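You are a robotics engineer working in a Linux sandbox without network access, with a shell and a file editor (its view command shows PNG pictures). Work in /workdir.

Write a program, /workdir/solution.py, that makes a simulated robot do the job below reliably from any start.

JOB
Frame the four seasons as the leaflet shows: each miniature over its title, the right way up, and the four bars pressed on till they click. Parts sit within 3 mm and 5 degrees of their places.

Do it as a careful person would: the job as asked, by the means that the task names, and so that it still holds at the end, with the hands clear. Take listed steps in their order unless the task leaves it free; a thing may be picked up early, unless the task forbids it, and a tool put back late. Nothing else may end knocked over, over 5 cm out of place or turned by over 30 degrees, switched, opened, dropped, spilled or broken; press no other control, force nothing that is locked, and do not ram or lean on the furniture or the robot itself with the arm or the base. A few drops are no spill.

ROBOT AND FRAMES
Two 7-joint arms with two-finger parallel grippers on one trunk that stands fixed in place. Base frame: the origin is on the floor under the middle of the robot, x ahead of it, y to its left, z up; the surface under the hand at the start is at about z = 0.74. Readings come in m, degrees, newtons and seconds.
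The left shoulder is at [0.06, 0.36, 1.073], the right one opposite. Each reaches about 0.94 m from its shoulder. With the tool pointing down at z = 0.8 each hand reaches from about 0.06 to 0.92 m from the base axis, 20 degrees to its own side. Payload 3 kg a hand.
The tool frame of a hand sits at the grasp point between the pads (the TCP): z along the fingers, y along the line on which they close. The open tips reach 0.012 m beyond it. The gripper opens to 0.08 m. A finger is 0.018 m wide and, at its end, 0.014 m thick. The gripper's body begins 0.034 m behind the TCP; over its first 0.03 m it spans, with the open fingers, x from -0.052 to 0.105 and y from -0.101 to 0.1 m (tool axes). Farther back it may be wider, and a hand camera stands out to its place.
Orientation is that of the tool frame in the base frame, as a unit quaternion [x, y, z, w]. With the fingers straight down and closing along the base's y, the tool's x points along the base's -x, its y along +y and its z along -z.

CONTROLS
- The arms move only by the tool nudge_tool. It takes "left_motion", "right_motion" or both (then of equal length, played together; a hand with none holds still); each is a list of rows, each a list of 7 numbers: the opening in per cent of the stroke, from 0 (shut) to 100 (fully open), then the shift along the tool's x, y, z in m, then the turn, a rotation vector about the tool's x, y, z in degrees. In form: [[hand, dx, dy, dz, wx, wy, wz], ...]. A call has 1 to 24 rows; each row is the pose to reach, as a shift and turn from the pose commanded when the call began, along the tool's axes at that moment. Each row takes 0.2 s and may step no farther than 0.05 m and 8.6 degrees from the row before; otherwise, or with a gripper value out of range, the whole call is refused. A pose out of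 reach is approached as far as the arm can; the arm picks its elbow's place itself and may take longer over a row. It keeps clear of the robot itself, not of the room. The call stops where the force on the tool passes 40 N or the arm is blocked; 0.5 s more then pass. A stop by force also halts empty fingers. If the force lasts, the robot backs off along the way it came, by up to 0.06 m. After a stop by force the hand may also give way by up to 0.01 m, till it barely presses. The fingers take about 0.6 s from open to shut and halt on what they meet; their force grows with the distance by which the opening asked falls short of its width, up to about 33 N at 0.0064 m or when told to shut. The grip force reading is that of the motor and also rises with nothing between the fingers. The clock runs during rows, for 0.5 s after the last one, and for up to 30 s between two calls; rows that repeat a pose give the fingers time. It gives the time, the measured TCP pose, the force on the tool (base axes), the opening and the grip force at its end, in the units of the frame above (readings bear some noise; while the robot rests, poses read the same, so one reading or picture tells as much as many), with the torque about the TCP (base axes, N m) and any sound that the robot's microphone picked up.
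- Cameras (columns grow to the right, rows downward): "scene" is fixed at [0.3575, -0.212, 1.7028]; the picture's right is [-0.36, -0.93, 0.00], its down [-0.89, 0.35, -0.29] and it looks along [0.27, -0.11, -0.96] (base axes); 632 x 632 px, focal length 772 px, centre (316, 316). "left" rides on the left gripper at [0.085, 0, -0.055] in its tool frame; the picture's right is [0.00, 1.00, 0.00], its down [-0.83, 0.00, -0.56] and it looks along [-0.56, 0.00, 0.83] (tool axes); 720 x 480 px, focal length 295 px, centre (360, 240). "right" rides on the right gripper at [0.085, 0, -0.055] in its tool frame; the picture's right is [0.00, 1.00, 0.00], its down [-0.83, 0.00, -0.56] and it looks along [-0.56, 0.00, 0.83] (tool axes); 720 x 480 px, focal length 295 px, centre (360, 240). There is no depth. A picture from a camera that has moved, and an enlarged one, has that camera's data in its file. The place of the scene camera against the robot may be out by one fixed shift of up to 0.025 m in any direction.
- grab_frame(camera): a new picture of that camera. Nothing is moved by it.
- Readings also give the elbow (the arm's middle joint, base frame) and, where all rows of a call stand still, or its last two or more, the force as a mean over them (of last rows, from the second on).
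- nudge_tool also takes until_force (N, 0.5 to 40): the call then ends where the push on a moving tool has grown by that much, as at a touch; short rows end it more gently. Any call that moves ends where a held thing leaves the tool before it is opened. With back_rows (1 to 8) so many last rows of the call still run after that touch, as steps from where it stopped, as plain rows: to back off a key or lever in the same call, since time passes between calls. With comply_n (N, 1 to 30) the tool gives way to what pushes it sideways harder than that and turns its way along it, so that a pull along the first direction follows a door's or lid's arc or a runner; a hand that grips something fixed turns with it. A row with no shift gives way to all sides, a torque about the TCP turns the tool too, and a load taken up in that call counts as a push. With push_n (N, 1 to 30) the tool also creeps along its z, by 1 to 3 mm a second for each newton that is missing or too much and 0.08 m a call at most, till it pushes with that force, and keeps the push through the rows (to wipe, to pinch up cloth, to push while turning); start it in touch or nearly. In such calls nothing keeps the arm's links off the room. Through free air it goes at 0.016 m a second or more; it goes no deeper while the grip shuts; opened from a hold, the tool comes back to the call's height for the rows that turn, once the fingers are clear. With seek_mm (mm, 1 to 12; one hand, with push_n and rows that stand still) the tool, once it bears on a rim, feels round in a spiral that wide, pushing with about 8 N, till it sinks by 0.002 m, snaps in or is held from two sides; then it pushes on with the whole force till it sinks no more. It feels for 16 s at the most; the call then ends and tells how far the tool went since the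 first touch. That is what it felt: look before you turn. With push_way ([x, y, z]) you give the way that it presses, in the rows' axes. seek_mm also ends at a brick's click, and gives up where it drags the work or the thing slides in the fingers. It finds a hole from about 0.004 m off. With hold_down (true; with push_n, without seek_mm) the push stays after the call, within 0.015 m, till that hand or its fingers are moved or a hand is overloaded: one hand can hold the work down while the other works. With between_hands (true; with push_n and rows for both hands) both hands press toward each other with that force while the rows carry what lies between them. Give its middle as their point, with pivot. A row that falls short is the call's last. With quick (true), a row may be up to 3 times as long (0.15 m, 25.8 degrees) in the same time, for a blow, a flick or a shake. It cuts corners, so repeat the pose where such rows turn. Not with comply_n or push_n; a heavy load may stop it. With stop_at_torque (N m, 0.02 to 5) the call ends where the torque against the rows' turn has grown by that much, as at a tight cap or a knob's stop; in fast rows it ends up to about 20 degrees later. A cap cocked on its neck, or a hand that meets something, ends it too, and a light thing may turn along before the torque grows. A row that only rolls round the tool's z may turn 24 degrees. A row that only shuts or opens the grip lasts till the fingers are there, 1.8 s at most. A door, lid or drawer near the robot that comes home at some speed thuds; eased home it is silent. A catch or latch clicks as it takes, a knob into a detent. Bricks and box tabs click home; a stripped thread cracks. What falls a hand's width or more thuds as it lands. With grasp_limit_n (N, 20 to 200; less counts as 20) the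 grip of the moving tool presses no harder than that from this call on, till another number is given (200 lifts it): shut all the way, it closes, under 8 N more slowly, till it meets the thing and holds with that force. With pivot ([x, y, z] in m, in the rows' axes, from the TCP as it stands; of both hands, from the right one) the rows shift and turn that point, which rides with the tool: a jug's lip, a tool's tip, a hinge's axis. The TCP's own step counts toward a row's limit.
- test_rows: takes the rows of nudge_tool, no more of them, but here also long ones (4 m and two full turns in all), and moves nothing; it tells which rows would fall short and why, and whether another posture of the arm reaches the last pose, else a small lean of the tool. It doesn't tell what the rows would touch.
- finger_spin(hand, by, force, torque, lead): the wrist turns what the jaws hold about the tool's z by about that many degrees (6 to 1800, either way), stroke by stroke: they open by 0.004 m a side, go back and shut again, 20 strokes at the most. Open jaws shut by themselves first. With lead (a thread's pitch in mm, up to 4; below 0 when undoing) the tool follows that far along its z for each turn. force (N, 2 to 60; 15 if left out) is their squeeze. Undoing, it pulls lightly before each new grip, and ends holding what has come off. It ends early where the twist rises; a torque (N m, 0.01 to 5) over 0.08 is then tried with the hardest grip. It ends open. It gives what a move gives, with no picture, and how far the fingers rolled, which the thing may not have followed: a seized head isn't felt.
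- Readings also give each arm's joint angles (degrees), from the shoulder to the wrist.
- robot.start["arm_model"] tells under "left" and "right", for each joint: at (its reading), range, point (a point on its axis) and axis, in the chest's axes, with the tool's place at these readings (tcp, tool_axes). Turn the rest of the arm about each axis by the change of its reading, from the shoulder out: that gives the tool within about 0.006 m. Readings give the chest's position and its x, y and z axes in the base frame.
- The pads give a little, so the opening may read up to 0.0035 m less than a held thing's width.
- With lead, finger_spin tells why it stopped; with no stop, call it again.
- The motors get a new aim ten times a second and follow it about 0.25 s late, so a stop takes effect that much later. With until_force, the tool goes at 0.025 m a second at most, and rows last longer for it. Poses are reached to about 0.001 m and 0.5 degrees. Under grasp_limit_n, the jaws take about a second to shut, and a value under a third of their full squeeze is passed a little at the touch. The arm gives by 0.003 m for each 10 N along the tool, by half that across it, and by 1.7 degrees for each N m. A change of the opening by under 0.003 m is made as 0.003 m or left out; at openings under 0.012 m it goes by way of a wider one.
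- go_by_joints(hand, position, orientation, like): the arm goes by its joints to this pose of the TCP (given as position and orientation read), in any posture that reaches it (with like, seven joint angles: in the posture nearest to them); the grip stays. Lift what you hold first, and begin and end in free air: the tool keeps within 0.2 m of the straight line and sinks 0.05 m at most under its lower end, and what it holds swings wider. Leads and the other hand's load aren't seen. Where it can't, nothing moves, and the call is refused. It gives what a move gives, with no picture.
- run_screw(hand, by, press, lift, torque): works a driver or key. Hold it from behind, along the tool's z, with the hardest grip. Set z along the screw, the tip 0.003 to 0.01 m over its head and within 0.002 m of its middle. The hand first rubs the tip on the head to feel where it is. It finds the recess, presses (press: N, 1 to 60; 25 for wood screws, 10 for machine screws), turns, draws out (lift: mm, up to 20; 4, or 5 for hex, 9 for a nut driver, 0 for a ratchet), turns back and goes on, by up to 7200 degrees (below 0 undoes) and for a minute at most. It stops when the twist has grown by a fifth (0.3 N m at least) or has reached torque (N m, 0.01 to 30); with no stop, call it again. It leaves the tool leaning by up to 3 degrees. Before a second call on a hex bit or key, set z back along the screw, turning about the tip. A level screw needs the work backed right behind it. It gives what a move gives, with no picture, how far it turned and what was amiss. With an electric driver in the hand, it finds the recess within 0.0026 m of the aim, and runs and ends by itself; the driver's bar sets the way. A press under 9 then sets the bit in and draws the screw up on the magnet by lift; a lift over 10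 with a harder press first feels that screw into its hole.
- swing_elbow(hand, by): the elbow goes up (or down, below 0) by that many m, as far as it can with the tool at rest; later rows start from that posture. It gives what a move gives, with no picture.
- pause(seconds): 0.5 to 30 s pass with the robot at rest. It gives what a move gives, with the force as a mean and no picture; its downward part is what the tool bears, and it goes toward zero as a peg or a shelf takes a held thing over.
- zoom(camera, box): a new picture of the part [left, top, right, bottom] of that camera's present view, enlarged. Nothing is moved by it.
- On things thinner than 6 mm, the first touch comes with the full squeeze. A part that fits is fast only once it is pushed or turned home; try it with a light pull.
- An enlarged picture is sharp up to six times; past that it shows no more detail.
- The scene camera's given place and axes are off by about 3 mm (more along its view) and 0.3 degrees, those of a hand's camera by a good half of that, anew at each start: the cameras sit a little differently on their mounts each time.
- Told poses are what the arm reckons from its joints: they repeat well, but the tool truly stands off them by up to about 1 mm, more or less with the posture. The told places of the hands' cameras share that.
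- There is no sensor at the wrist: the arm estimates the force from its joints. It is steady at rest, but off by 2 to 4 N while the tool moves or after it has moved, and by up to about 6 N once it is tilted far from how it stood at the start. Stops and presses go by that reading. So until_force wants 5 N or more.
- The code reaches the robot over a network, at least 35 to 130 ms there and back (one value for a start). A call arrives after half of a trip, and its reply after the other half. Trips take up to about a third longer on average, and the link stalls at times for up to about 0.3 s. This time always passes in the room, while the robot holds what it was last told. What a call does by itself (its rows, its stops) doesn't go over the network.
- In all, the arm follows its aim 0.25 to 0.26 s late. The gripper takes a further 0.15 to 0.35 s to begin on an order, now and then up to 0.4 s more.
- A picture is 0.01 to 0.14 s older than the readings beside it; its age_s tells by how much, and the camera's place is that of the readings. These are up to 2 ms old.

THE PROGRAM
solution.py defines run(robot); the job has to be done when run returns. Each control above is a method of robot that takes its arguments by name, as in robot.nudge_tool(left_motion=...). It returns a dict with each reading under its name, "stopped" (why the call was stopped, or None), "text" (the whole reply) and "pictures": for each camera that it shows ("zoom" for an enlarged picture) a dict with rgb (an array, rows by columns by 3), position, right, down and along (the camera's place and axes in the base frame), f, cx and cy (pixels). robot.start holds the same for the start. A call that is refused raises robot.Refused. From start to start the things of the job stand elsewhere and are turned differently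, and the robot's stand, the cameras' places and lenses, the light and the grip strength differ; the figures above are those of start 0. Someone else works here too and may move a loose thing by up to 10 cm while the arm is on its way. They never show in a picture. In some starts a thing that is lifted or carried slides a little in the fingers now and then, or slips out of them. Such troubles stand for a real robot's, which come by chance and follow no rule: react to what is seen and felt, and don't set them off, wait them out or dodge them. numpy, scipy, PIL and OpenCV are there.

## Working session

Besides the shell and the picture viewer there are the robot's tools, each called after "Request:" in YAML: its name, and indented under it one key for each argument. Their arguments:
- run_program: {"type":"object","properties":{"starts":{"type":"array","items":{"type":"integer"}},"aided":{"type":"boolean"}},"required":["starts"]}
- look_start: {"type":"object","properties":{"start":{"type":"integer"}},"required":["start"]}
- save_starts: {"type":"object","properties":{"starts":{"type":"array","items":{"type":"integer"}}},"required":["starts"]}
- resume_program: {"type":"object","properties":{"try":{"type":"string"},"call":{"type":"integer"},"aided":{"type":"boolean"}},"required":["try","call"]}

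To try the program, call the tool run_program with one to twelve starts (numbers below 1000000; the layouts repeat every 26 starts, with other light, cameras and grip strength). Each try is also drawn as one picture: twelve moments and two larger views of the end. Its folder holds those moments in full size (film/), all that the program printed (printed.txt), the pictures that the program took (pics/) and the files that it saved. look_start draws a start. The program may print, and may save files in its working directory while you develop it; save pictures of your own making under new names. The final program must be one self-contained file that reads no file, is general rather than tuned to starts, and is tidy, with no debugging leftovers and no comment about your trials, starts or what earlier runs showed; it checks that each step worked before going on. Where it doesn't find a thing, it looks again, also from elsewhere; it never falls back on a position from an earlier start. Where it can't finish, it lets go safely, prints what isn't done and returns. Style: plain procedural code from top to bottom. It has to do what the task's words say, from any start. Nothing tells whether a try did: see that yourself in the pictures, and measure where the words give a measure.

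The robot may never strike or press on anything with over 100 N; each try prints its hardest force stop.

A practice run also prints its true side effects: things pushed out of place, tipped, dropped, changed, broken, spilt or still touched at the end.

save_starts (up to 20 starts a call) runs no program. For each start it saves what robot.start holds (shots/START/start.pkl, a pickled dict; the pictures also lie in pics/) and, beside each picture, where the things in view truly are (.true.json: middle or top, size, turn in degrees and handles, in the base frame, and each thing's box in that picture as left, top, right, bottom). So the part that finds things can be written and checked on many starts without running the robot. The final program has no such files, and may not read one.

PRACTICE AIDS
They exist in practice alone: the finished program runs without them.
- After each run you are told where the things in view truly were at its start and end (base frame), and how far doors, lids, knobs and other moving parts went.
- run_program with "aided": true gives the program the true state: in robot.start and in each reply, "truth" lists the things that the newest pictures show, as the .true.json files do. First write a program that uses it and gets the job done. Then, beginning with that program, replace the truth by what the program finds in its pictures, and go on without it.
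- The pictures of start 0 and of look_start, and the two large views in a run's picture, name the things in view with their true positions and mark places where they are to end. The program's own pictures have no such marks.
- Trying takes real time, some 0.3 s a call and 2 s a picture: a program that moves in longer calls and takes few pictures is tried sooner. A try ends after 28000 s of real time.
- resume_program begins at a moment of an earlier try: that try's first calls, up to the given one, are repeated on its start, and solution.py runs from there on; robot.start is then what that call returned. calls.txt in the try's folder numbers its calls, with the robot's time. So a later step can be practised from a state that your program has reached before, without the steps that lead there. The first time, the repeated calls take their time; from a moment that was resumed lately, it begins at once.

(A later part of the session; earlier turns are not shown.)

View /workdir/runs/037_start27/film.png

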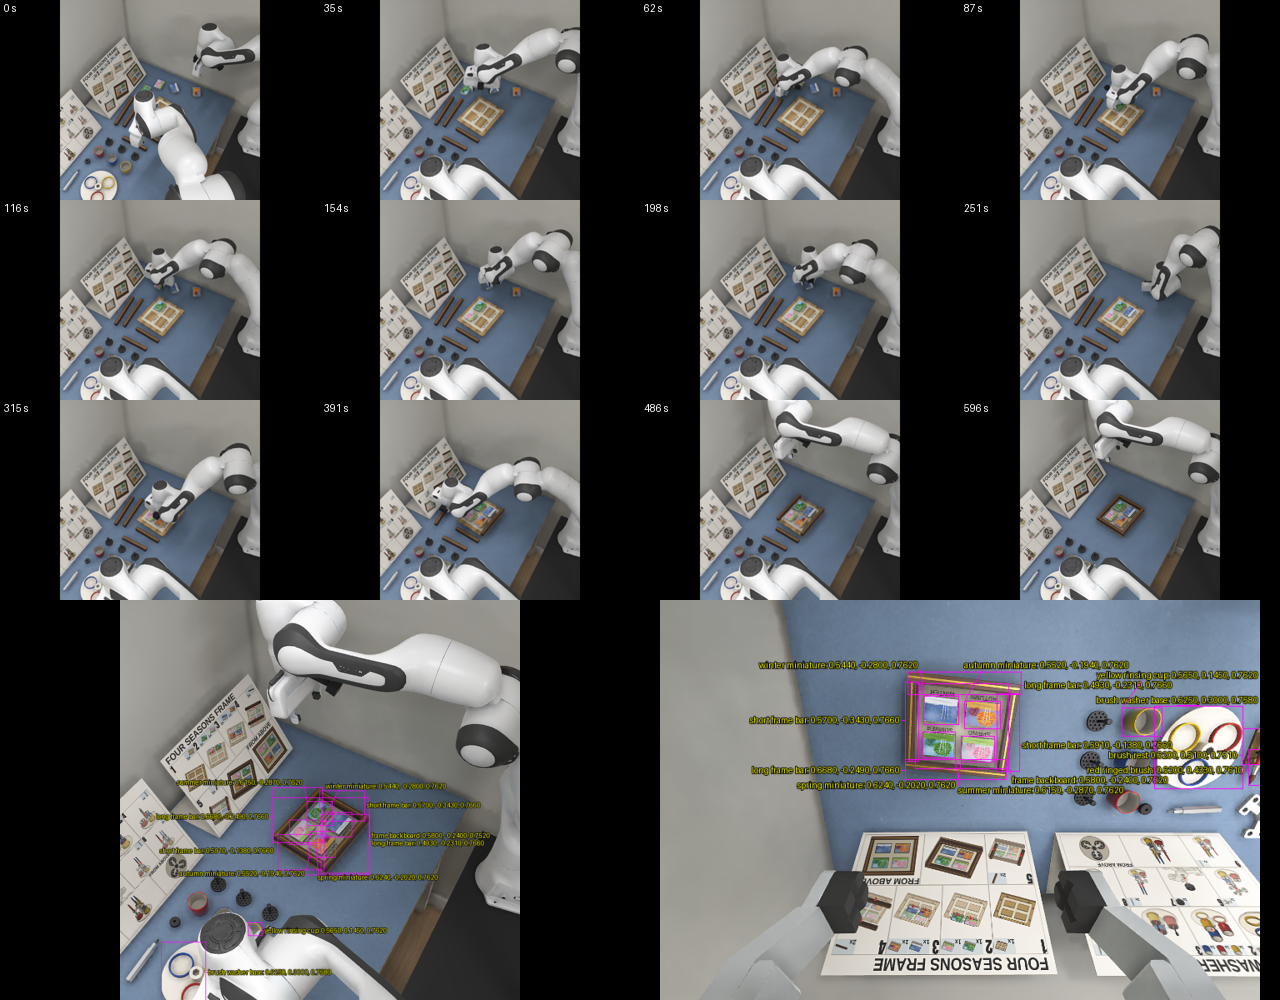

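Request:
run_program:
  starts: [28,29,30,31,32,33,34,35,36,37,38,39]

```text
start 28: the program ran to its end; ended at 694 s after 367 calls; force stops 0; side effects: none; picture: runs/038_start28/film.png
truly, at the start (base frame, m): frame backboard middle [0.627, -0.247, 0.752], turned 1.0 degrees; autumn miniature middle [0.598, -0.441, 0.748], turned -113.0 degrees; winter miniature middle [0.708, -0.467, 0.748], turned 62.0 degrees; spring miniature middle [0.805, -0.427, 0.748], turned -92.0 degrees; summer miniature middle [0.817, -0.52, 0.748], turned 21.0 degrees; long frame bar middle [0.833, -0.26, 0.752], turned -98.0 degrees; short frame bar middle [0.698, -0.089, 0.752], turned -81.0 degrees; long frame bar middle [0.904, -0.242, 0.752], turned -91.0 degrees; short frame bar middle [0.73, -0.027, 0.752], turned 85.0 degrees; rinsing grid middle [0.665, 0.062, 0.767], turned 90.0 degrees; yellow rinsing cup middle [0.665, 0.145, 0.762], turned 90.0 degrees; rinsing grid middle [0.753, 0.062, 0.767], turned 90.0 degrees; blue rinsing cup middle [0.753, 0.145, 0.762], turned 90.0 degrees; rinsing grid middle [0.841, 0.062, 0.767], turned 90.0 degrees; red rinsing cup middle [0.841, 0.145, 0.762], turned 90.0 degrees; brush washer base middle [0.725, 0.3, 0.758], turned -90.0 degrees
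truly, at the end (base frame, m): frame backboard middle [0.627, -0.247, 0.752], turned 1.0 degrees; autumn miniature middle [0.585, -0.28, 0.762], turned 1.0 degrees; winter miniature middle [0.671, -0.279, 0.762], turned 1.0 degrees; spring miniature middle [0.584, -0.208, 0.762], turned 1.0 degrees; summer miniature middle [0.67, -0.207, 0.762], turned 1.0 degrees; long frame bar middle [0.626, -0.159, 0.766], turned -179.0 degrees; short frame bar middle [0.524, -0.249, 0.766], turned 1.0 degrees; long frame bar middle [0.629, -0.335, 0.766], turned 1.0 degrees; short frame bar middle [0.73, -0.245, 0.766], turned -179.0 degrees
Looking again: the spring is no longer where it was.
Looking again: the long bar does not lie right in its seat.
The four seasons are framed.
END filled [0, 1, 2, 3, 4, 5, 6, 7] elbow [0.09, 61.3, 13.0] cpu 87

start 29: the program ran to its end; ended at 917 s after 453 calls; force stops 0; side effects: none; picture: runs/038_start29/film.png
truly, at the start (base frame, m): frame backboard middle [0.601, -0.2, 0.752], turned 171.0 degrees; autumn miniature middle [0.624, -0.367, 0.748], turned -93.0 degrees; winter miniature middle [0.707, -0.474, 0.748], turned -39.0 degrees; spring miniature middle [0.762, -0.374, 0.748], turned 93.0 degrees; summer miniature middle [0.818, -0.468, 0.748], turned 86.0 degrees; long frame bar middle [0.8, -0.21, 0.752], turned -90.0 degrees; short frame bar middle [0.628, -0.029, 0.752], turned 90.0 degrees; long frame bar middle [0.838, -0.283, 0.752], turned -92.0 degrees; short frame bar middle [0.585, 0.031, 0.752], turned -83.0 degrees; rinsing grid middle [0.615, 0.112, 0.767], turned 90.0 degrees; yellow rinsing cup middle [0.615, 0.195, 0.762], turned 90.0 degrees; rinsing grid middle [0.703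, 0.112, 0.767], turned 90.0 degrees; blue rinsing cup middle [0.703, 0.195, 0.762], turned 90.0 degrees; rinsing grid middle [0.791, 0.112, 0.767], turned 90.0 degrees; red rinsing cup middle [0.791, 0.195, 0.762], turned 90.0 degrees
truly, at the end (base frame, m): frame backboard middle [0.602, -0.2, 0.752], turned 171.0 degrees; autumn miniature middle [0.65, -0.175, 0.762], turned 171.0 degrees; winter miniature middle [0.565, -0.161, 0.762], turned 171.0 degrees; spring miniature middle [0.638, -0.246, 0.762], turned 171.0 degrees; summer miniature middle [0.553, -0.232, 0.762], turned 171.0 degrees; long frame bar middle [0.587, -0.287, 0.766], turned 170.0 degrees; short frame bar middle [0.5, -0.183, 0.766], turned -9.0 degrees; long frame bar middle [0.616, -0.114, 0.766], turned 171.0 degrees; short frame bar middle [0.703, -0.217, 0.766], turned 171.0 degrees; yellow rinsing cup middle [0.615, 0.195, 0.762], turned 90.0 degrees; brush washer base middle [0.675, 0.35, 0.758], turned -90.0 degrees; red ringed brush middle [0.67, 0.483, 0.761], turned -90.0 degrees; yellow ringed brush middle [0.67, 0.514, 0.761], turned -90.0 degrees
Looking again: the spring is no longer where it was.
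Looking again: the short bar does not lie right in its seat.
Looking again: the short bar does not lie right in its seat.
The four seasons are framed.
END filled [0, 1, 2, 3, 4, 5, 7, 6] elbow [0.051, 62.0, 16.0] cpu 118

start 30: the program ran to its end; ended at 769 s after 409 calls; force stops 0; side effects: none; picture: runs/038_start30/film.png
truly, at the start (base frame, m): frame backboard middle [0.539, -0.22, 0.752], turned 30.0 degrees; autumn miniature middle [0.567, -0.431, 0.748], turned -172.0 degrees; winter miniature middle [0.662, -0.477, 0.748], turned 37.0 degrees; spring miniature middle [0.753, -0.401, 0.748], turned -98.0 degrees; summer miniature middle [0.837, -0.421, 0.748], turned 100.0 degrees; long frame bar middle [0.782, -0.207, 0.752], turned -79.0 degrees; short frame bar middle [0.713, -0.049, 0.752], turned -94.0 degrees; long frame bar middle [0.849, -0.214, 0.752], turned -90.0 degrees; short frame bar middle [0.739, 0.026, 0.752], turned -68.0 degrees; rinsing grid middle [0.615, 0.112, 0.767], turned 90.0 degrees; yellow rinsing cup middle [0.615, 0.195, 0.762], turned 90.0 degrees; rinsing grid middle [0.703, 0.112, 0.767], turned 90.0 degrees
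truly, at the end (base frame, m): frame backboard middle [0.54, -0.22, 0.752], turned 30.0 degrees; autumn miniature middle [0.519, -0.27, 0.762], turned 30.0 degrees; winter miniature middle [0.594, -0.228, 0.762], turned 30.0 degrees; spring miniature middle [0.483, -0.208, 0.762], turned 29.0 degrees; summer miniature middle [0.558, -0.165, 0.762], turned 29.0 degrees; long frame bar middle [0.496, -0.144, 0.766], turned 30.0 degrees; short frame bar middle [0.45, -0.271, 0.766], turned 30.0 degrees; long frame bar middle [0.583, -0.297, 0.766], turned 30.0 degrees; short frame bar middle [0.629, -0.169, 0.766], turned 30.0 degrees; yellow rinsing cup middle [0.615, 0.195, 0.762], turned 90.0 degrees; brush washer base middle [0.675, 0.35, 0.758], turned -90.0 degrees; red ringed brush middle [0.67, 0.483, 0.761], turned -90.0 degrees; yellow ringed brush middle [0.67, 0.514, 0.761], turned -90.0 degrees
Looking again: the spring is no longer where it was.
Looking again: the short bar does not lie right in its seat.
The four seasons are framed.
END filled [0, 1, 2, 3, 4, 5, 6, 7] elbow [0.04, 58.0, 12.0] cpu 102

start 31: the program ran to its end; ended at 676 s after 333 calls; force stops 0; side effects: none; picture: runs/038_start31/film.png
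truly, at the start (base frame, m): frame backboard middle [0.671, -0.227, 0.752], turned -90.0 degrees; autumn miniature middle [0.508, -0.226, 0.748], turned 113.0 degrees; winter miniature middle [0.503, -0.43, 0.748], turned -114.0 degrees; spring miniature middle [0.719, -0.435, 0.748], turned 5.0 degrees; summer miniature middle [0.812, -0.444, 0.748], turned 89.0 degrees; long frame bar middle [0.81, -0.209, 0.752], turned -93.0 degrees; short frame bar middle [0.681, -0.079, 0.752], turned -90.0 degrees; long frame bar middle [0.853, -0.21, 0.752], turned -90.0 degrees; short frame bar middle [0.711, -0.03, 0.752], turned -98.0 degrees; rinsing grid middle [0.615, 0.112, 0.767], turned 90.0 degrees; yellow rinsing cup middle [0.615, 0.195, 0.762], turned 90.0 degrees; rinsing grid middle [0.703, 0.112, 0.767], turned 90.0 degrees; blue rinsing cup middle [0.703, 0.195, 0.762], turned 90.0 degrees
truly, at the end (base frame, m): frame backboard middle [0.671, -0.227, 0.752], turned -90.0 degrees; autumn miniature middle [0.638, -0.184, 0.762], turned -90.0 degrees; winter miniature middle [0.638, -0.27, 0.762], turned -90.0 degrees; spring miniature middle [0.709, -0.184, 0.762], turned -90.0 degrees; summer miniature middle [0.71, -0.27, 0.762], turned -90.0 degrees; long frame bar middle [0.583, -0.227, 0.766], turned -90.0 degrees; short frame bar middle [0.671, -0.33, 0.766], turned -90.0 degrees; long frame bar middle [0.759, -0.227, 0.766], turned 90.0 degrees; short frame bar middle [0.67, -0.124, 0.766], turned -90.0 degrees; yellow rinsing cup middle [0.615, 0.195, 0.762], turned 90.0 degrees; brush washer base middle [0.675, 0.35, 0.758], turned -90.0 degrees; red ringed brush middle [0.67, 0.483, 0.761], turned -90.0 degrees; yellow ringed brush middle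 [0.67, 0.514, 0.761], turned -90.0 degrees
The four seasons are framed.
END filled [0, 1, 2, 3, 5, 4, 7, 6] elbow [0.058, 61.5, 8.0] cpu 86

start 32: the program ran to its end; ended at 578 s after 297 calls; force stops 0; side effects: none; picture: runs/038_start32/film.png
truly, at the start (base frame, m): frame backboard middle [0.663, -0.199, 0.752], turned -94.0 degrees; autumn miniature middle [0.548, -0.411, 0.748], turned -75.0 degrees; winter miniature middle [0.666, -0.391, 0.748], turned 38.0 degrees; spring miniature middle [0.773, -0.474, 0.748], turned 33.0 degrees; summer miniature middle [0.818, -0.383, 0.748], turned 88.0 degrees; long frame bar middle [0.81, -0.201, 0.752], turned -92.0 degrees; short frame bar middle [0.723, -0.021, 0.752], turned -80.0 degrees; long frame bar middle [0.853, -0.191, 0.752], turned -94.0 degrees; short frame bar middle [0.722, 0.037, 0.752], turned -87.0 degrees; yellow rinsing cup middle [0.615, 0.195, 0.762], turned 90.0 degrees; rinsing grid middle [0.615, 0.112, 0.767], turned 90.0 degrees; blue rinsing cup middle [0.703, 0.195, 0.762], turned 90.0 degrees; rinsing grid middle [0.703, 0.112, 0.767], turned 90.0 degrees; red rinsing cup middle [0.791, 0.195, 0.762], turned 90.0 degrees; rinsing grid middle [0.791, 0.112, 0.767], turned 90.0 degrees; brush washer base middle [0.675, 0.35, 0.758], turned -90.0 degrees
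truly, at the end (base frame, m): frame backboard middle [0.662, -0.199, 0.752], turned -94.0 degrees; autumn miniature middle [0.632, -0.154, 0.762], turned -94.0 degrees; winter miniature middle [0.627, -0.239, 0.762], turned -94.0 degrees; spring miniature middle [0.704, -0.158, 0.762], turned -93.0 degrees; summer miniature middle [0.699, -0.244, 0.762], turned -94.0 degrees; long frame bar middle [0.574, -0.193, 0.766], turned -94.0 degrees; short frame bar middle [0.655, -0.302, 0.766], turned -94.0 degrees; long frame bar middle [0.75, -0.205, 0.766], turned -94.0 degrees; short frame bar middle [0.669, -0.096, 0.766], turned -94.0 degrees; yellow rinsing cup middle [0.615, 0.195, 0.762], turned 90.0 degrees; brush washer base middle [0.675, 0.35, 0.758], turned -90.0 degrees; red ringed brush middle [0.67, 0.483, 0.761], turned -90.0 degrees; yellow ringed brush middle [0.67, 0.514, 0.761], turned -90.0 degrees
The four seasons are framed.
END filled [0, 1, 2, 3, 5, 4, 7, 6] elbow [0.069, 66.1, 7.0] cpu 71

start 33: the program ran to its end; ended at 866 s after 436 calls; force stops 0; side effects: none; picture: runs/038_start33/film.png
truly, at the start (base frame, m): frame backboard middle [0.592, -0.261, 0.752], turned 157.0 degrees; autumn miniature middle [0.575, -0.459, 0.748], turned 91.0 degrees; winter miniature middle [0.724, -0.495, 0.748], turned 145.0 degrees; spring miniature middle [0.86, -0.415, 0.748], turned -153.0 degrees; summer miniature middle [0.829, -0.508, 0.748], turned -166.0 degrees; long frame bar middle [0.768, -0.229, 0.752], turned -94.0 degrees; short frame bar middle [0.78, -0.082, 0.752], turned 83.0 degrees; long frame bar middle [0.848, -0.248, 0.752], turned -101.0 degrees; short frame bar middle [0.754, -0.005,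 0.752], turned -101.0 degrees; rinsing grid middle [0.665, 0.062, 0.767], turned 90.0 degrees; yellow rinsing cup middle [0.665, 0.145, 0.762], turned 90.0 degrees; rinsing grid middle [0.753, 0.062, 0.767], turned 90.0 degrees; blue rinsing cup middle [0.753, 0.145, 0.762], turned 90.0 degrees; brush washer base middle [0.725, 0.3, 0.758], turned -90.0 degrees
truly, at the end (base frame, m): frame backboard middle [0.592, -0.261, 0.752], turned 157.0 degrees; autumn miniature middle [0.645, -0.248, 0.762], turned 157.0 degrees; winter miniature middle [0.565, -0.214, 0.762], turned 157.0 degrees; spring miniature middle [0.617, -0.314, 0.762], turned 157.0 degrees; summer miniature middle [0.538, -0.28, 0.762], turned 157.0 degrees; long frame bar middle [0.558, -0.342, 0.766], turned 157.0 degrees; short frame bar middle [0.497, -0.221, 0.766], turned -23.0 degrees; long frame bar middle [0.627, -0.18, 0.766], turned -23.0 degrees; short frame bar middle [0.687, -0.302, 0.766], turned 157.0 degrees
Looking again: the short bar is no longer where it was.
Looking again: the short bar is no longer where it was.
Looking again: the short bar is no longer where it was.
Looking again: the short bar is no longer where it was.
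Looking again: the short bar has shifted in the fingers.
The four seasons are framed.
END filled [0, 1, 2, 3, 4, 5, 7, 6] elbow [0.094, 67.4, 20.0] cpu 109

start 34: the program ran to its end; ended at 609 s after 302 calls; force stops 0; side effects: none; picture: runs/038_start34/film.png
truly, at the start (base frame, m): frame backboard middle [0.602, -0.305, 0.752], turned -88.0 degrees; autumn miniature middle [0.424, -0.451, 0.748], turned -37.0 degrees; winter miniature middle [0.604, -0.491, 0.748], turned 14.0 degrees; spring miniature middle [0.687, -0.507, 0.748], turned -86.0 degrees; summer miniature middle [0.786, -0.533, 0.748], turned 113.0 degrees; long frame bar middle [0.735, -0.25, 0.752], turned -87.0 degrees; short frame bar middle [0.603, -0.158, 0.752], turned 85.0 degrees; long frame bar middle [0.792, -0.301, 0.752], turned -82.0 degrees; short frame bar middle [0.646, -0.062, 0.752], turned -73.0 degrees; rinsing grid middle [0.565, 0.012, 0.767], turned 90.0 degrees; yellow rinsing cup middle [0.565, 0.095, 0.762], turned 90.0 degrees; rinsing grid middle [0.653, 0.012, 0.767], turned 90.0 degrees; blue rinsing cup middle [0.653, 0.095, 0.762], turned 90.0 degrees; rinsing grid middle [0.741, 0.012, 0.767], turned 90.0 degrees; red rinsing cup middle [0.741, 0.095, 0.762], turned 90.0 degrees; brush washer base middle [0.625, 0.25, 0.758], turned -90.0 degrees
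truly, at the end (base frame, m): frame backboard middle [0.602, -0.305, 0.752], turned -87.0 degrees; autumn miniature middle [0.567, -0.263, 0.762], turned -88.0 degrees; winter miniature middle [0.571, -0.349, 0.762], turned -87.0 degrees; spring miniature middle [0.639, -0.261, 0.762], turned -88.0 degrees; summer miniature middle [0.643, -0.346, 0.762], turned -87.0 degrees; long frame bar middle [0.514, -0.309, 0.766], turned -87.0 degrees; short frame bar middle [0.597, -0.202, 0.766], turned 93.0 degrees; long frame bar middle [0.69, -0.301, 0.766], turned -87.0 degrees; short frame bar middle [0.607, -0.408, 0.766], turned -87.0 degrees; red ringed brush middle [0.62, 0.383, 0.761], turned -90.0 degrees; yellow ringed brush middle [0.62, 0.414, 0.761], turned -90.0 degrees; brush washer base middle [0.625, 0.25, 0.758], turned -90.0 degrees; brush rest middle [0.62, 0.46, 0.751], turned -90.0 degrees; yellow rinsing cup middle [0.565, 0.095, 0.762], turned 90.0 degrees
The four seasons are framed.
END filled [0, 1, 2, 3, 5, 4, 6, 7] elbow [0.099, 51.2, 7.0] cpu 79

start 35: the program ran to its end; ended at 756 s after 357 calls; force stops 0; side effects: none; picture: runs/038_start35/film.png
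truly, at the start (base frame, m): frame backboard middle [0.691, -0.204, 0.752], turned -83.0 degrees; autumn miniature middle [0.526, -0.425, 0.748], turned 113.0 degrees; winter miniature middle [0.654, -0.419, 0.748], turned 71.0 degrees; spring miniature middle [0.782, -0.425, 0.748], turned -100.0 degrees; summer miniature middle [0.875, -0.448, 0.748], turned 60.0 degrees; long frame bar middle [0.834, -0.197, 0.752], turned -94.0 degrees; short frame bar middle [0.698, -0.033, 0.752], turned -94.0 degrees; long frame bar middle [0.896, -0.214, 0.752], turned -88.0 degrees; short frame bar middle [0.721, 0.025, 0.752], turned -89.0 degrees; rinsing grid middle [0.665, 0.112, 0.767], turned 90.0 degrees; yellow rinsing cup middle [0.665, 0.195, 0.762], turned 90.0 degrees; rinsing grid middle [0.753, 0.112, 0.767], turned 90.0 degrees; blue rinsing cup middle [0.753, 0.195, 0.762], turned 90.0 degrees
truly, at the end (base frame, m): frame backboard middle [0.692, -0.204, 0.752], turned -83.0 degrees; autumn miniature middle [0.654, -0.165, 0.762], turned -83.0 degrees; winter miniature middle [0.664, -0.25, 0.762], turned -83.0 degrees; spring miniature middle [0.725, -0.157, 0.762], turned -83.0 degrees; summer miniature middle [0.736, -0.241, 0.762], turned -83.0 degrees; long frame bar middle [0.766, -0.425, 0.752], turned -145.0 degrees; short frame bar middle [0.698, -0.033, 0.752], turned -94.0 degrees; long frame bar middle [0.896, -0.214, 0.752], turned -88.0 degrees; short frame bar middle [0.721, 0.025, 0.752], turned -89.0 degrees; frame leaflet middle [1.035, -0.235, 0.873], turned -89.0 degrees; yellow rinsing cup middle [0.665, 0.195, 0.762], turned 90.0 degrees
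Looking again: the fallen long bar is no longer where it was.
Looking again: the fallen long bar is no longer where it was.
Looking again: the fallen long bar is not between the fingers.
Looking again: the fallen long bar is no longer where it was.
Looking again: the fallen long bar is no longer where it was.
Looking again: the fallen long bar is not between the fingers.
Looking again: the fallen long bar is not between the fingers.
Not done: long bar, long bar, short bar, short bar.
END filled [0, 1, 2, 3] elbow [0.049, 50.3, 8.0] cpu 140

start 36: the program ran to its end; ended at 550 s after 290 calls; force stops 0; side effects: none; picture: runs/038_start36/film.png
truly, at the start (base frame, m): frame backboard middle [0.665, -0.2, 0.752], turned -90.0 degrees; autumn miniature middle [0.451, -0.276, 0.748], turned -178.0 degrees; winter miniature middle [0.65, -0.384, 0.748], turned -157.0 degrees; spring miniature middle [0.756, -0.413, 0.748], turned -110.0 degrees; summer miniature middle [0.836, -0.372, 0.748], turned 94.0 degrees; long frame bar middle [0.794, -0.202, 0.752], turned -92.0 degrees; short frame bar middle [0.679, -0.038, 0.752], turned -87.0 degrees; long frame bar middle [0.836, -0.137, 0.752], turned -90.0 degrees; short frame bar middle [0.536, 0.051, 0.752], turned 88.0 degrees; rinsing grid middle [0.615, 0.112, 0.767], turned 90.0 degrees; yellow rinsing cup middle [0.615, 0.195, 0.762], turned 90.0 degrees; rinsing grid middle [0.703, 0.112, 0.767], turned 90.0 degrees; blue rinsing cup middle [0.703, 0.195, 0.762], turned 90.0 degrees; rinsing grid middle [0.791, 0.112, 0.767], turned 90.0 degrees; red rinsing cup middle [0.791, 0.195, 0.762], turned 90.0 degrees; brush washer base middle [0.675, 0.35, 0.758], turned -90.0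 degrees
truly, at the end (base frame, m): frame backboard middle [0.665, -0.2, 0.752], turned -90.0 degrees; autumn miniature middle [0.632, -0.157, 0.762], turned -90.0 degrees; winter miniature middle [0.632, -0.243, 0.762], turned -90.0 degrees; spring miniature middle [0.704, -0.157, 0.762], turned -90.0 degrees; summer miniature middle [0.704, -0.242, 0.762], turned -90.0 degrees; long frame bar middle [0.577, -0.2, 0.766], turned -90.0 degrees; short frame bar middle [0.665, -0.303, 0.766], turned -90.0 degrees; long frame bar middle [0.753, -0.2, 0.766], turned -90.0 degrees; short frame bar middle [0.665, -0.097, 0.766], turned 90.0 degrees; yellow rinsing cup middle [0.615, 0.195, 0.762], turned 90.0 degrees; brush washer base middle [0.675, 0.35, 0.758], turned -90.0 degrees; red ringed brush middle [0.67, 0.483, 0.761], turned -90.0 degrees; yellow ringed brush middle [0.67, 0.514, 0.761], turned -90.0 degrees
The four seasons are framed.
END filled [0, 1, 2, 3, 5, 4, 7, 6] elbow [0.066, 65.7, 13.0] cpu 63

start 37: the program ran to its end; ended at 605 s after 300 calls; force stops 0; side effects: none; picture: runs/038_start37/film.png
truly, at the start (base frame, m): frame backboard middle [0.671, -0.185, 0.752], turned -87.0 degrees; autumn miniature middle [0.453, -0.198, 0.748], turned -109.0 degrees; winter miniature middle [0.65, -0.391, 0.748], turned -39.0 degrees; spring miniature middle [0.754, -0.431, 0.748], turned -96.0 degrees; summer miniature middle [0.829, -0.411, 0.748], turned 88.0 degrees; long frame bar middle [0.812, -0.191, 0.752], turned -89.0 degrees; short frame bar middle [0.633, -0.028, 0.752], turned -86.0 degrees; long frame bar middle [0.853, -0.21, 0.752], turned -90.0 degrees; short frame bar middle [0.728, 0.037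, 0.752], turned -107.0 degrees; rinsing grid middle [0.615, 0.112, 0.767], turned 90.0 degrees; yellow rinsing cup middle [0.615, 0.195, 0.762], turned 90.0 degrees; rinsing grid middle [0.703, 0.112, 0.767], turned 90.0 degrees; blue rinsing cup middle [0.703, 0.195, 0.762], turned 90.0 degrees; rinsing grid middle [0.791, 0.112, 0.767], turned 90.0 degrees; red rinsing cup middle [0.791, 0.195, 0.762], turned 90.0 degrees; brush washer base middle [0.675, 0.35, 0.758], turned -90.0 degrees
truly, at the end (base frame, m): frame backboard middle [0.671, -0.185, 0.752], turned -87.0 degrees; autumn miniature middle [0.636, -0.144, 0.762], turned -87.0 degrees; winter miniature middle [0.641, -0.23, 0.762], turned -87.0 degrees; spring miniature middle [0.708, -0.14, 0.762], turned -87.0 degrees; summer miniature middle [0.713, -0.225, 0.762], turned -86.0 degrees; long frame bar middle [0.583, -0.19, 0.766], turned -87.0 degrees; short frame bar middle [0.665, -0.082, 0.766], turned -87.0 degrees; long frame bar middle [0.759, -0.18, 0.766], turned 93.0 degrees; short frame bar middle [0.677, -0.288, 0.766], turned -87.0 degrees; yellow rinsing cup middle [0.615, 0.195, 0.762], turned 90.0 degrees; brush washer base middle [0.675, 0.35, 0.758], turned -90.0 degrees; red ringed brush middle [0.67, 0.483, 0.761], turned -90.0 degrees; yellow ringed brush middle [0.67, 0.514, 0.761], turned -90.0 degrees
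The four seasons are framed.
END filled [0, 1, 2, 3, 5, 4, 6, 7] elbow [0.061, 62.7, 6.0] cpu 75

start 38: the program ran to its end; ended at 635 s after 340 calls; force stops 0; side effects: none; picture: runs/038_start38/film.png
truly, at the start (base frame, m): frame backboard middle [0.59, -0.176, 0.752], turned -5.0 degrees; autumn miniature middle [0.464, -0.393, 0.748], turned 149.0 degrees; winter miniature middle [0.583, -0.377, 0.748], turned -64.0 degrees; spring miniature middle [0.681, -0.382, 0.748], turned -65.0 degrees; summer miniature middle [0.771, -0.388, 0.748], turned 82.0 degrees; long frame bar middle [0.763, -0.164, 0.752], turned -89.0 degrees; short frame bar middle [0.562, -0.019, 0.752], turned -77.0 degrees; long frame bar middle [0.803, -0.21, 0.752], turned -90.0 degrees; short frame bar middle [0.65, 0.048, 0.752], turned 81.0 degrees; rinsing grid middle [0.653, 0.112, 0.767], turned 90.0 degrees; blue rinsing cup middle [0.653, 0.195, 0.762], turned 90.0 degrees; rinsing grid middle [0.741, 0.112, 0.767], turned 90.0 degrees; red rinsing cup middle [0.741, 0.195, 0.762], turned 90.0 degrees; rinsing grid middle [0.565, 0.112, 0.767], turned 90.0 degrees; yellow rinsing cup middle [0.565, 0.195, 0.762], turned 90.0 degrees; black thumb nut middle [0.77, 0.265, 0.748], turned 90.0 degrees
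truly, at the end (base frame, m): frame backboard middle [0.59, -0.177, 0.752], turned -5.0 degrees; autumn miniature middle [0.544, -0.205, 0.762], turned -5.0 degrees; winter miniature middle [0.63, -0.213, 0.762], turned -5.0 degrees; spring miniature middle [0.551, -0.134, 0.762], turned -5.0 degrees; summer miniature middle [0.637, -0.141, 0.762], turned -5.0 degrees; long frame bar middle [0.583, -0.264, 0.766], turned -5.0 degrees; short frame bar middle [0.488, -0.168, 0.766], turned -5.0 degrees; long frame bar middle [0.598, -0.089, 0.766], turned 175.0 degrees; short frame bar middle [0.693, -0.186, 0.766], turned 175.0 degrees; yellow rinsing cup middle [0.565, 0.195, 0.762], turned 90.0 degrees; brush washer base middle [0.625, 0.35, 0.758], turned -90.0 degrees; red ringed brush middle [0.62, 0.483, 0.761], turned -90.0 degrees; yellow ringed brush middle [0.62, 0.514, 0.761], turned -90.0 degrees; blue rinsing cup middle [0.653, 0.195, 0.762], turned 90.0 degrees; rinsing grid middle [0.565, 0.112, 0.767], turned 90.0 degrees
The four seasons are framed.
END filled [0, 1, 2, 3, 5, 4, 6, 7] elbow [0.057, 64.2, 12.0] cpu 71

start 39: the program ran to its end; ended at 1120 s after 525 calls; force stops 0; side effects: none; picture: runs/038_start39/film.png
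truly, at the start (base frame, m): frame backboard middle [0.653, -0.186, 0.752], turned -95.0 degrees; autumn miniature middle [0.579, -0.36, 0.748], turned -78.0 degrees; winter miniature middle [0.657, -0.42, 0.748], turned 79.0 degrees; spring miniature middle [0.792, -0.468, 0.748], turned -24.0 degrees; summer miniature middle [0.824, -0.291, 0.748], turned 86.0 degrees; long frame bar middle [0.837, -0.11, 0.752], turned -88.0 degrees; short frame bar middle [0.718, -0.031, 0.752], turned -93.0 degrees; long frame bar middle [0.876, -0.209, 0.752], turned -90.0 degrees; short frame bar middle [0.676, 0.023, 0.752], turned -93.0 degrees; rinsing grid middle [0.665, 0.112, 0.767], turned 90.0 degrees; yellow rinsing cup middle [0.665, 0.195, 0.762], turned 90.0 degrees; rinsing grid middle [0.753, 0.112, 0.767], turned 90.0 degrees; blue rinsing cup middle [0.753, 0.195, 0.762], turned 90.0 degrees
truly, at the end (base frame, m): frame backboard middle [0.653, -0.188, 0.752], turned -94.0 degrees; autumn miniature middle [0.623, -0.142, 0.762], turned -94.0 degrees; winter miniature middle [0.617, -0.228, 0.762], turned -94.0 degrees; spring miniature middle [0.694, -0.147, 0.762], turned -94.0 degrees; summer miniature middle [0.689, -0.233, 0.762], turned -94.0 degrees; long frame bar middle [0.565, -0.181, 0.766], turned 86.0 degrees; short frame bar middle [0.646, -0.29, 0.766], turned -94.0 degrees; long frame bar middle [0.741, -0.194, 0.766], turned -94.0 degrees; short frame bar middle [0.66, -0.085, 0.766], turned -94.0 degrees; yellow rinsing cup middle [0.665, 0.195, 0.762], turned 90.0 degrees
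Looking again: the winter is no longer where it was.
Looking again: the long bar would not line up with its seat.
Looking again: a move was stopped: stopped in row 9 (right hand): the held thing left the tool; the commanded pose is now the measured one.
Looking again: a move was stopped: stopped in row 5 (right hand): the held thing left the tool; the commanded pose is now the measured one.
Looking again: the long bar is no longer where it was.
Looking again: the long bar is no longer where it was.
The four seasons are framed.
END filled [0, 1, 2, 3, 5, 4, 7, 6] elbow [0.05, 50.5, 9.0] cpu 143
```

```bash
cd /workdir; grep -n -E "^survey|^inspect|^next_move|Looking|^pick|bar sight_fallen|bar triang|bar measure_loose|^@" runs/038_start35/log.txt | sed -n '18,70p' | cut -c1-260
```

```text
40:inspect [0.0s] spring found True sure True propped False (0.746,-0.489,0.7399,-99) tilt 0.0 pic23
41:survey [5.7s] board (0.693,-0.205,0.7399,-83) wall -0.534 side -0.456 foot 0.937 front 0.346 clutter 1744 lon(0.835,-0.199,0.7399,86) lon(0.897,-0.217,0.7399,-88) sho(0.722,0.023,0.7399,1) sho(0.699,-0.034,0.7399,-4) spr(0.746,-0.489,0.7399,-99) win(0.655,-
42:next_move [2.3s] seat 1 spring [  0. -16.   0.] place (0.776,-0.404,0.7399,-54)
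46:pick [0.6s] spring w=0.0472 stance [  0.75  -0.48   0.77 -98.64 -16.25  -0.4 ] grip [-0.47 -0.21  0.2  -0.28  0.22  0.01]
49:@104 survey
51:survey [5.7s] board (0.693,-0.205,0.7399,-83) wall -0.534 side -0.456 foot 0.935 front 0.344 clutter 1746 lon(0.896,-0.216,0.7399,-88) lon(0.835,-0.199,0.7399,86) sho(0.722,0.023,0.7399,1) sho(0.699,-0.034,0.7399,-4) spr(0.777,-0.405,0.7399,-54) win(0.655,-
52:next_move [0.0s] seat 1 spring [180.   0.   0.] place None
56:pick [0.5s] spring w=0.0472 stance [  0.78  -0.4    0.77 125.85  -0.26  -0.05] grip [ 0.05 -0.18 -0.26  0.1   0.22  0.11]
57:@118 insert
66:@130 survey
68:survey [4.4s] board (0.693,-0.205,0.7399,-83) wall -0.536 side -0.456 foot 0.937 front 0.344 clutter 1721 lon(0.897,-0.216,0.7399,-88) lon(0.835,-0.200,0.7399,-94) sho(0.722,0.023,0.7399,1) sho(0.699,-0.034,0.7399,-4) win(0.655,-0.421,0.7399,72) aut(0.526,-
69:next_move [0.0s] seat 2 winter [0. 0. 0.] place None
73:pick [0.9s] winter w=0.0472 stance [ 0.66 -0.41  0.77 70.96 -0.21 -0.01] grip [ 0.67 -0.11  0.11  0.04  0.18  0.27]
74:@142 insert
84:@155 survey
85:survey [4.4s] board (0.693,-0.205,0.7399,-83) wall -0.536 side -0.456 foot 0.937 front 0.344 clutter 1747 lon(0.836,-0.199,0.7399,86) lon(0.897,-0.217,0.7399,92) sho(0.722,0.023,0.7399,1) sho(0.699,-0.034,0.7399,-4) aut(0.526,-0.428,0.7399,113)
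86:next_move [0.0s] seat 3 autumn [180.   0.   0.] place None
91:pick [0.6s] autumn w=0.0472 stance [  0.53  -0.43   0.77 -66.45  -0.07   0.07] grip [ 0.1  -0.18  0.69  0.03 -0.04  0.21]
92:@170 insert
103:@185 survey
104:survey [3.4s] board (0.693,-0.205,0.7399,-83) wall -0.536 side -0.456 foot 0.935 front 0.348 clutter 1736 lon(0.835,-0.199,0.7399,86) lon(0.897,-0.216,0.7399,-88) sho(0.699,-0.034,0.7399,-4) sho(0.722,0.023,0.7399,1)
105:next_move [0.0s] seat 5 long bar [180.   0.   0.] place None
106:  bar measure_loose pic55 q=0.94 d=[-1.62 -0.4   0.59  0.   -0.17 -0.03]
108:pick [0.4s] long bar w=0.0172 stance [ 0.83 -0.23  0.78 85.9  -0.03  0.14] grip [-0.15 -0.15  1.08 -0.08  0.02  0.08]
109:@197 insert
111:Looking again: a move was stopped: stopped in row 6 (right hand): the held thing left the tool; the commanded pose is now the measured one.
112:@202 survey
113:  bar triangulate pic58 q=0.86 d=[ 0.28  0.01 -0.26  0.02 -0.02  0.02]
114:inspect [2.8s] long bar found True sure True propped False (0.897,-0.216,0.7399,-88) tilt 0.0 pic58
115:  bar sight_fallen_bars pic58 q=0.54 d=[-0.15 -0.3   0.04 -0.01 -0.    2.04]
116:  bar triangulate pic59 q=0.65 d=[ 2.73 -0.18 -0.01  0.02 -0.02 -0.11]
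117:inspect [2.1s] fallen long bar found True sure False propped False (0.847,-0.202,0.7399,81) tilt 0.0 pic59
118:survey [9.8s] board (0.693,-0.205,0.7399,-83) wall -0.536 side -0.456 foot 0.937 front 0.346 clutter 1740 lon(0.897,-0.216,0.7399,-88) sho(0.722,0.023,0.7399,1) sho(0.699,-0.034,0.7399,-4) fal(0.847,-0.202,0.7399,81)
119:next_move [0.6s] seat 5 fallen long bar [ 0.  0. -6.] place (0.751,-0.406,0.7399,36)
120:  bar measure_loose pic60 q=0.96 d=[-5.44 -0.54  0.39 -0.01 -0.03 -0.02]
122:pick [0.2s] fallen long bar w=0.0238 stance [ 0.85 -0.21  0.77 81.16  0.01 -6.06] grip [ 0.   -0.28 -0.16  0.   -0.08  0.18]
125:@225 survey
126:  bar sight_fallen_bars pic63 q=1.00 d=[-0.89 -0.67  0.12 -0.04 -0.01  0.18]
127:  bar triangulate pic64 q=0.61 d=[ 0.93 -0.06  0.19  0.03 -0.06  0.02]
128:inspect [2.3s] fallen long bar found True sure False propped False (0.753,-0.405,0.7399,36) tilt 0.0 pic64
129:survey [6.9s] board (0.693,-0.205,0.7399,-83) wall -0.536 side -0.456 foot 0.937 front 0.348 clutter 1764 lon(0.897,-0.217,0.7399,92) sho(0.722,0.023,0.7399,1) sho(0.698,-0.034,0.7399,-4) fal(0.753,-0.405,0.7399,36)
130:next_move [0.0s] seat 5 fallen long bar [0. 0. 0.] place None
131:  bar measure_loose pic65 q=1.00 d=[-2.15  0.29  0.8  -0.    0.16  0.06]
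133:pick [0.2s] fallen long bar w=0.0234 stance [ 0.75 -0.41  0.78 36.34  0.08 -0.14] grip [ 0.   -0.19  0.67  0.    0.02  0.11]
135:Looking again: a move was stopped: stopped in row 4 (right hand): the held thing left the tool; the commanded pose is now the measured one.
136:@244 survey
137:  bar sight_fallen_bars pic67 q=0.76 d=[-1.16 -1.48  0.16 -0.07 -0.01 -0.44]
138:  bar triangulate pic68 q=0.76 d=[ 0.06 -0.14 -0.09  0.02  0.02  0.27]
139:inspect [2.0s] fallen long bar found True sure False propped False (0.765,-0.423,0.7399,38) tilt 0.0 pic68
140:survey [6.7s] board (0.693,-0.205,0.7399,-83) wall -0.536 side -0.456 foot 0.937 front 0.348 clutter 1745 lon(0.897,-0.216,0.7399,-88) sho(0.722,0.023,0.7399,1) sho(0.699,-0.034,0.7399,-4) fal(0.765,-0.423,0.7399,38)
141:next_move [0.0s] seat 5 fallen long bar [0. 0. 0.] place None
142:  bar measure_loose pic69 q=0.58 d=[11.87 -1.3   0.1  -0.   -0.04 -0.26]
143:pick TROUBLE the fallen long bar is no longer where it was
```

```bash
cd /workdir; for s in 28 29 30; do echo == $s; grep -n -B7 -A6 "does not lie right" runs/038_start$s/log.txt | grep -v tuck | cut -c1-190 | head -32; done
```

```text
== 28
137-  grip long bar pic70 edge q=0.90 w=0.0173 d=[ 0.11  0.07 -0.61  0.01  0.86  0.13]
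138-  ERR [ 0.58 -0.59 15.52  0.12 -0.75  0.2 ]
139-  t=505.7 row 10 (right hand): the force on the tool changed by as much as [] F=[0.0, 0.3, 2.0] w=0.0173
140-  grip long bar pic71 edge q=0.85 w=0.0173 d=[ 0.02 -0.01  0.18  0.03  0.   -0.09]
141-  LOW [ 0.55  0.07  0.38 -0.04 -0.43 -0.09] 1.2
142-  bar finish pic72 q=0.91 d=[-12.95  -0.24   1.47  -0.03  -0.45   0.07]
143-SEATED [-12.95  -0.24   1.47  -0.03  -0.45   0.07]
144:Looking again: the long bar does not lie right in its seat.
145-@281 survey
146-  bar triangulate pic74 q=0.96 d=[ 0.08  0.05 -0.43 -0.25  0.04  0.  ]
147-inspect [2.4s] long bar found True sure False propped False (0.628,-0.335,0.7562,1) tilt 0.3 pic74
148-survey [6.0s] board (0.627,-0.248,0.7399,1) wall -0.586 side -0.586 foot 0.933 front 0.342 clutter 3743 sho(0.696,-0.090,0.7399,8) sho(0.729,-0.028,0.7399,-5) lon(0.628,-0.335,0.7562,1)
149-  bar finish pic75 q=0.94 d=[-0.45 -0.36  1.72 -0.05  0.72  0.11]
150-SEATED [-0.45 -0.36  1.72 -0.05  0.72  0.11]
== 29
198-  grip short bar pic98 edge q=0.93 w=0.0172 d=[-0.1  -0.   -0.15 -0.08  0.34  0.02]
199-  ERR [ 0.9  -0.39 30.91 -0.16 -0.24 -0.36]
200-  t=824.6 row 15 (right hand): the force on the tool changed by as much as [] F=[-0.9, 1.5, -0.4] w=0.0172
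201-  grip short bar pic99 edge q=0.92 w=0.0172 d=[-0.   -0.02  0.16 -0.09 -0.35 -0.02]
202-  LOW [-0.04  0.24 -0.44  0.33  0.38  0.1 ] 0.1
203-  bar finish pic100 q=0.92 d=[-1.45 -0.05 -1.94 -0.01  3.84  0.24]
204-SEATED [-1.45 -0.05 -1.94 -0.01  3.84  0.24]
205:Looking again: the short bar does not lie right in its seat.
206-@420 survey
208-  bar triangulate pic102 q=0.98 d=[ 0.22  0.02 -0.29 -0.17  0.03 -0.03]
209-inspect [2.0s] short bar found True sure False propped False (0.702,-0.218,0.7556,81) tilt 0.2 pic102
210-survey [5.5s] board (0.601,-0.201,0.7405,170) wall -0.534 side -0.462 foot 0.879 front 0.342 clutter 1845 sho(0.702,-0.218,0.7556,81)
211-  bar finish pic103 q=0.85 d=[-1.38 -0.08 -1.79 -0.    3.6   0.15]
212-SEATED [-1.38 -0.08 -1.79 -0.    3.6   0.15]
213:Looking again: the short bar does not lie right in its seat.
214-@433 survey
217-  bar triangulate pic105 q=0.97 d=[-0.21  0.02 -0.25  0.05  0.01 -0.03]
218-inspect [2.0s] short bar found True sure False propped False (0.703,-0.217,0.7560,-99) tilt 0.7 pic105
219-survey [5.7s] board (0.601,-0.201,0.7405,171) wall -0.534 side -0.534 foot 0.879 front 0.284 clutter 1608 sho(0.703,-0.217,0.7560,-99)
== 30
167-  grip short bar pic87 edge q=0.90 w=0.017 d=[-0.02 -0.08  0.74  0.01 -0.55 -0.06]
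168-  ERR [-1.84  1.43 31.67  0.39 -0.44  0.15]
169-  t=633.5 row 14 (right hand): the force on the tool changed by as much as ['heard: snap'] F=[1.2, 0.1, -2.4] w=0.017
170-  grip short bar pic88 edge q=0.84 w=0.017 d=[-0.02 -0.05  0.78  0.13 -1.11 -0.22]
171-  LOW [-0.4  -0.59 -1.25 -0.75 -1.31  0.35] 0.7
172-  bar finish pic89 q=0.87 d=[ 0.71 -0.19 -3.69 -0.06 -1.75  0.2 ]
173-SEATED [ 0.71 -0.19 -3.69 -0.06 -1.75  0.2 ]
174:Looking again: the short bar does not lie right in its seat.
175-@340 survey
176-  bar triangulate pic91 q=1.00 d=[ 0.63  0.01 -0.17  0.06  0.01 -0.  ]
177-inspect [2.1s] short bar found True sure True propped False (0.736,0.025,0.7401,22) tilt 0.0 pic91
178-  bar triangulate pic92 q=0.97 d=[ 0.01 -0.01 -0.51 -0.27 -0.01  0.03]
179-inspect [1.7s] short bar found True sure False propped False (0.449,-0.272,0.7551,-60) tilt 0.3 pic92
180-survey [7.7s] board (0.539,-0.222,0.7401,30) wall -0.534 side -0.448 foot 0.881 front 0.342 clutter 1856 sho(0.736,0.025,0.7401,22) sho(0.449,-0.272,0.7551,-60)
```

```bash
cd /workdir; sed -n '108,112p;133,175p' runs/038_start35/log.txt | cut -c1-200; python - <<'E'
import cv2, numpy as np
ims=[cv2.imread(f'runs/038_start35/v{n:03d}.jpg') for n in (59,65,68,69)]
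ims=[cv2.resize(i,(600,400)) for i in ims]
cv2.imwrite('dev/a.png',np.vstack([np.hstack(ims[:2]),np.hstack(ims[2:])]))
E
```

```text
pick [0.4s] long bar w=0.0172 stance [ 0.83 -0.23  0.78 85.9  -0.03  0.14] grip [-0.15 -0.15  1.08 -0.08  0.02  0.08]
@197 insert
  t=400.5 row 6 (right hand): the held thing left the tool; the commanded  [] F=[2.0, -0.9, 1.2] w=0.0
Looking again: a move was stopped: stopped in row 6 (right hand): the held thing left the tool; the commanded pose is now the measured one.
@202 survey
pick [0.2s] fallen long bar w=0.0234 stance [ 0.75 -0.41  0.78 36.34  0.08 -0.14] grip [ 0.   -0.19  0.67  0.    0.02  0.11]
  t=495.8 row 4 (right hand): the held thing left the tool; the commanded  [] F=[0.5, 0.5, 0.1] w=0.0
Looking again: a move was stopped: stopped in row 4 (right hand): the held thing left the tool; the commanded pose is now the measured one.
@244 survey
  bar sight_fallen_bars pic67 q=0.76 d=[-1.16 -1.48  0.16 -0.07 -0.01 -0.44]
  bar triangulate pic68 q=0.76 d=[ 0.06 -0.14 -0.09  0.02  0.02  0.27]
inspect [2.0s] fallen long bar found True sure False propped False (0.765,-0.423,0.7399,38) tilt 0.0 pic68
survey [6.7s] board (0.693,-0.205,0.7399,-83) wall -0.536 side -0.456 foot 0.937 front 0.348 clutter 1745 lon(0.897,-0.216,0.7399,-88) sho(0.722,0.023,0.7399,1) sho(0.699,-0.034,0.7399,-4) fal(0.765,-
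next_move [0.0s] seat 5 fallen long bar [0. 0. 0.] place None
  bar measure_loose pic69 q=0.58 d=[11.87 -1.3   0.1  -0.   -0.04 -0.26]
pick TROUBLE the fallen long bar is no longer where it was
Looking again: the fallen long bar is no longer where it was.
@256 survey
  bar sight_fallen_bars pic70 q=0.59 d=[-0.79 -2.09  0.12 -0.03 -0.02  0.23]
  bar triangulate pic71 q=0.72 d=[ 0.16 -0.03 -0.12  0.    0.05  0.05]
inspect [1.8s] fallen long bar found True sure False propped True (0.764,-0.424,0.7433,38) tilt 2.3 pic71
survey [7.4s] board (0.693,-0.205,0.7399,-83) wall -0.536 side -0.536 foot 0.891 front 0.338 clutter 1127 sho(0.721,0.023,0.7399,1) sho(0.698,-0.034,0.7399,-4) fal(0.764,-0.424,0.7433,38)
next_move [0.4s] seat 5 fallen long bar [0. 0. 0.] place (0.743,-0.406,0.7399,-7)
  bar measure_loose pic72 q=0.82 d=[  6.71  -1.95 -13.31   0.03  -5.29   1.14]
pick TROUBLE the fallen long bar is no longer where it was
Looking again: the fallen long bar is no longer where it was.
@269 survey
  bar sight_fallen_bars pic73 q=0.54 d=[-1.12 -1.77  0.1  -0.03 -0.02  0.16]
  tuck [ 51  -3 -33  95   3 102  19] -> [ 19  -3  -2  94   4 103  18] room 0.065 -> 0.073 z 1.241
  bar triangulate pic74 q=0.63 d=[-0.41  0.01 -0.1  -0.    0.01 -0.02]
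inspect [2.0s] fallen long bar found True sure False propped False (0.770,-0.422,0.7399,36) tilt 0.0 pic74
  bar sight_fallen_bars pic74 q=0.35 d=[ 5.54  2.61 -0.   -0.    0.01 -2.67]
inspect [0.0s] fallen long bar found False sure False propped False (0.830,0.196,0.7399,90) tilt 0.0 pic74
survey [7.8s] board (0.693,-0.205,0.7399,-83) wall -0.536 side -0.536 foot 0.891 front 0.338 clutter 1132 sho(0.698,-0.034,0.7399,-4) sho(0.722,0.023,0.7399,1) fal(0.770,-0.422,0.7399,36)
next_move [0.0s] seat 5 fallen long bar [0. 0. 0.] place None
  tuck [  2  57  -5  55  -5  80 -36] -> [ 16  62 -32  54  18  81 -44] room 0.065 -> 0.093 z 0.889
  bar measure_loose pic75 q=0.65 d=[ 8.76  0.21 -0.37  0.01 -0.    0.28]
pick TROUBLE the fallen long bar is not between the fingers
Looking again: the fallen long bar is not between the fingers.
@296 survey
  bar sight_fallen_bars pic76 q=0.78 d=[-0.73 -1.44  0.05  0.02 -0.01 -0.09]
  bar triangulate pic77 q=0.68 d=[ 0.37  0.03 -0.62  0.    0.11  0.1 ]
inspect [2.1s] fallen long bar found True sure False propped False (0.765,-0.423,0.7399,36) tilt 0.0 pic77
survey [6.5s] board (0.693,-0.205,0.7399,-83) wall -0.536 side -0.454 foot 0.937 front 0.466 clutter 1420 lon(0.897,-0.216,0.7399,-88) sho(0.722,0.024,0.7399,1) sho(0.699,-0.033,0.7399,-4) fal(0.765,-
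next_move [0.0s] seat 5 fallen long bar [0. 0. 0.] place None
  bar measure_loose pic78 q=0.49 d=[ 9.95  0.23 -0.05 -0.   -0.    0.03]
pick TROUBLE the fallen long bar is no longer where it was
Looking again: the fallen long bar is no longer where it was.
```

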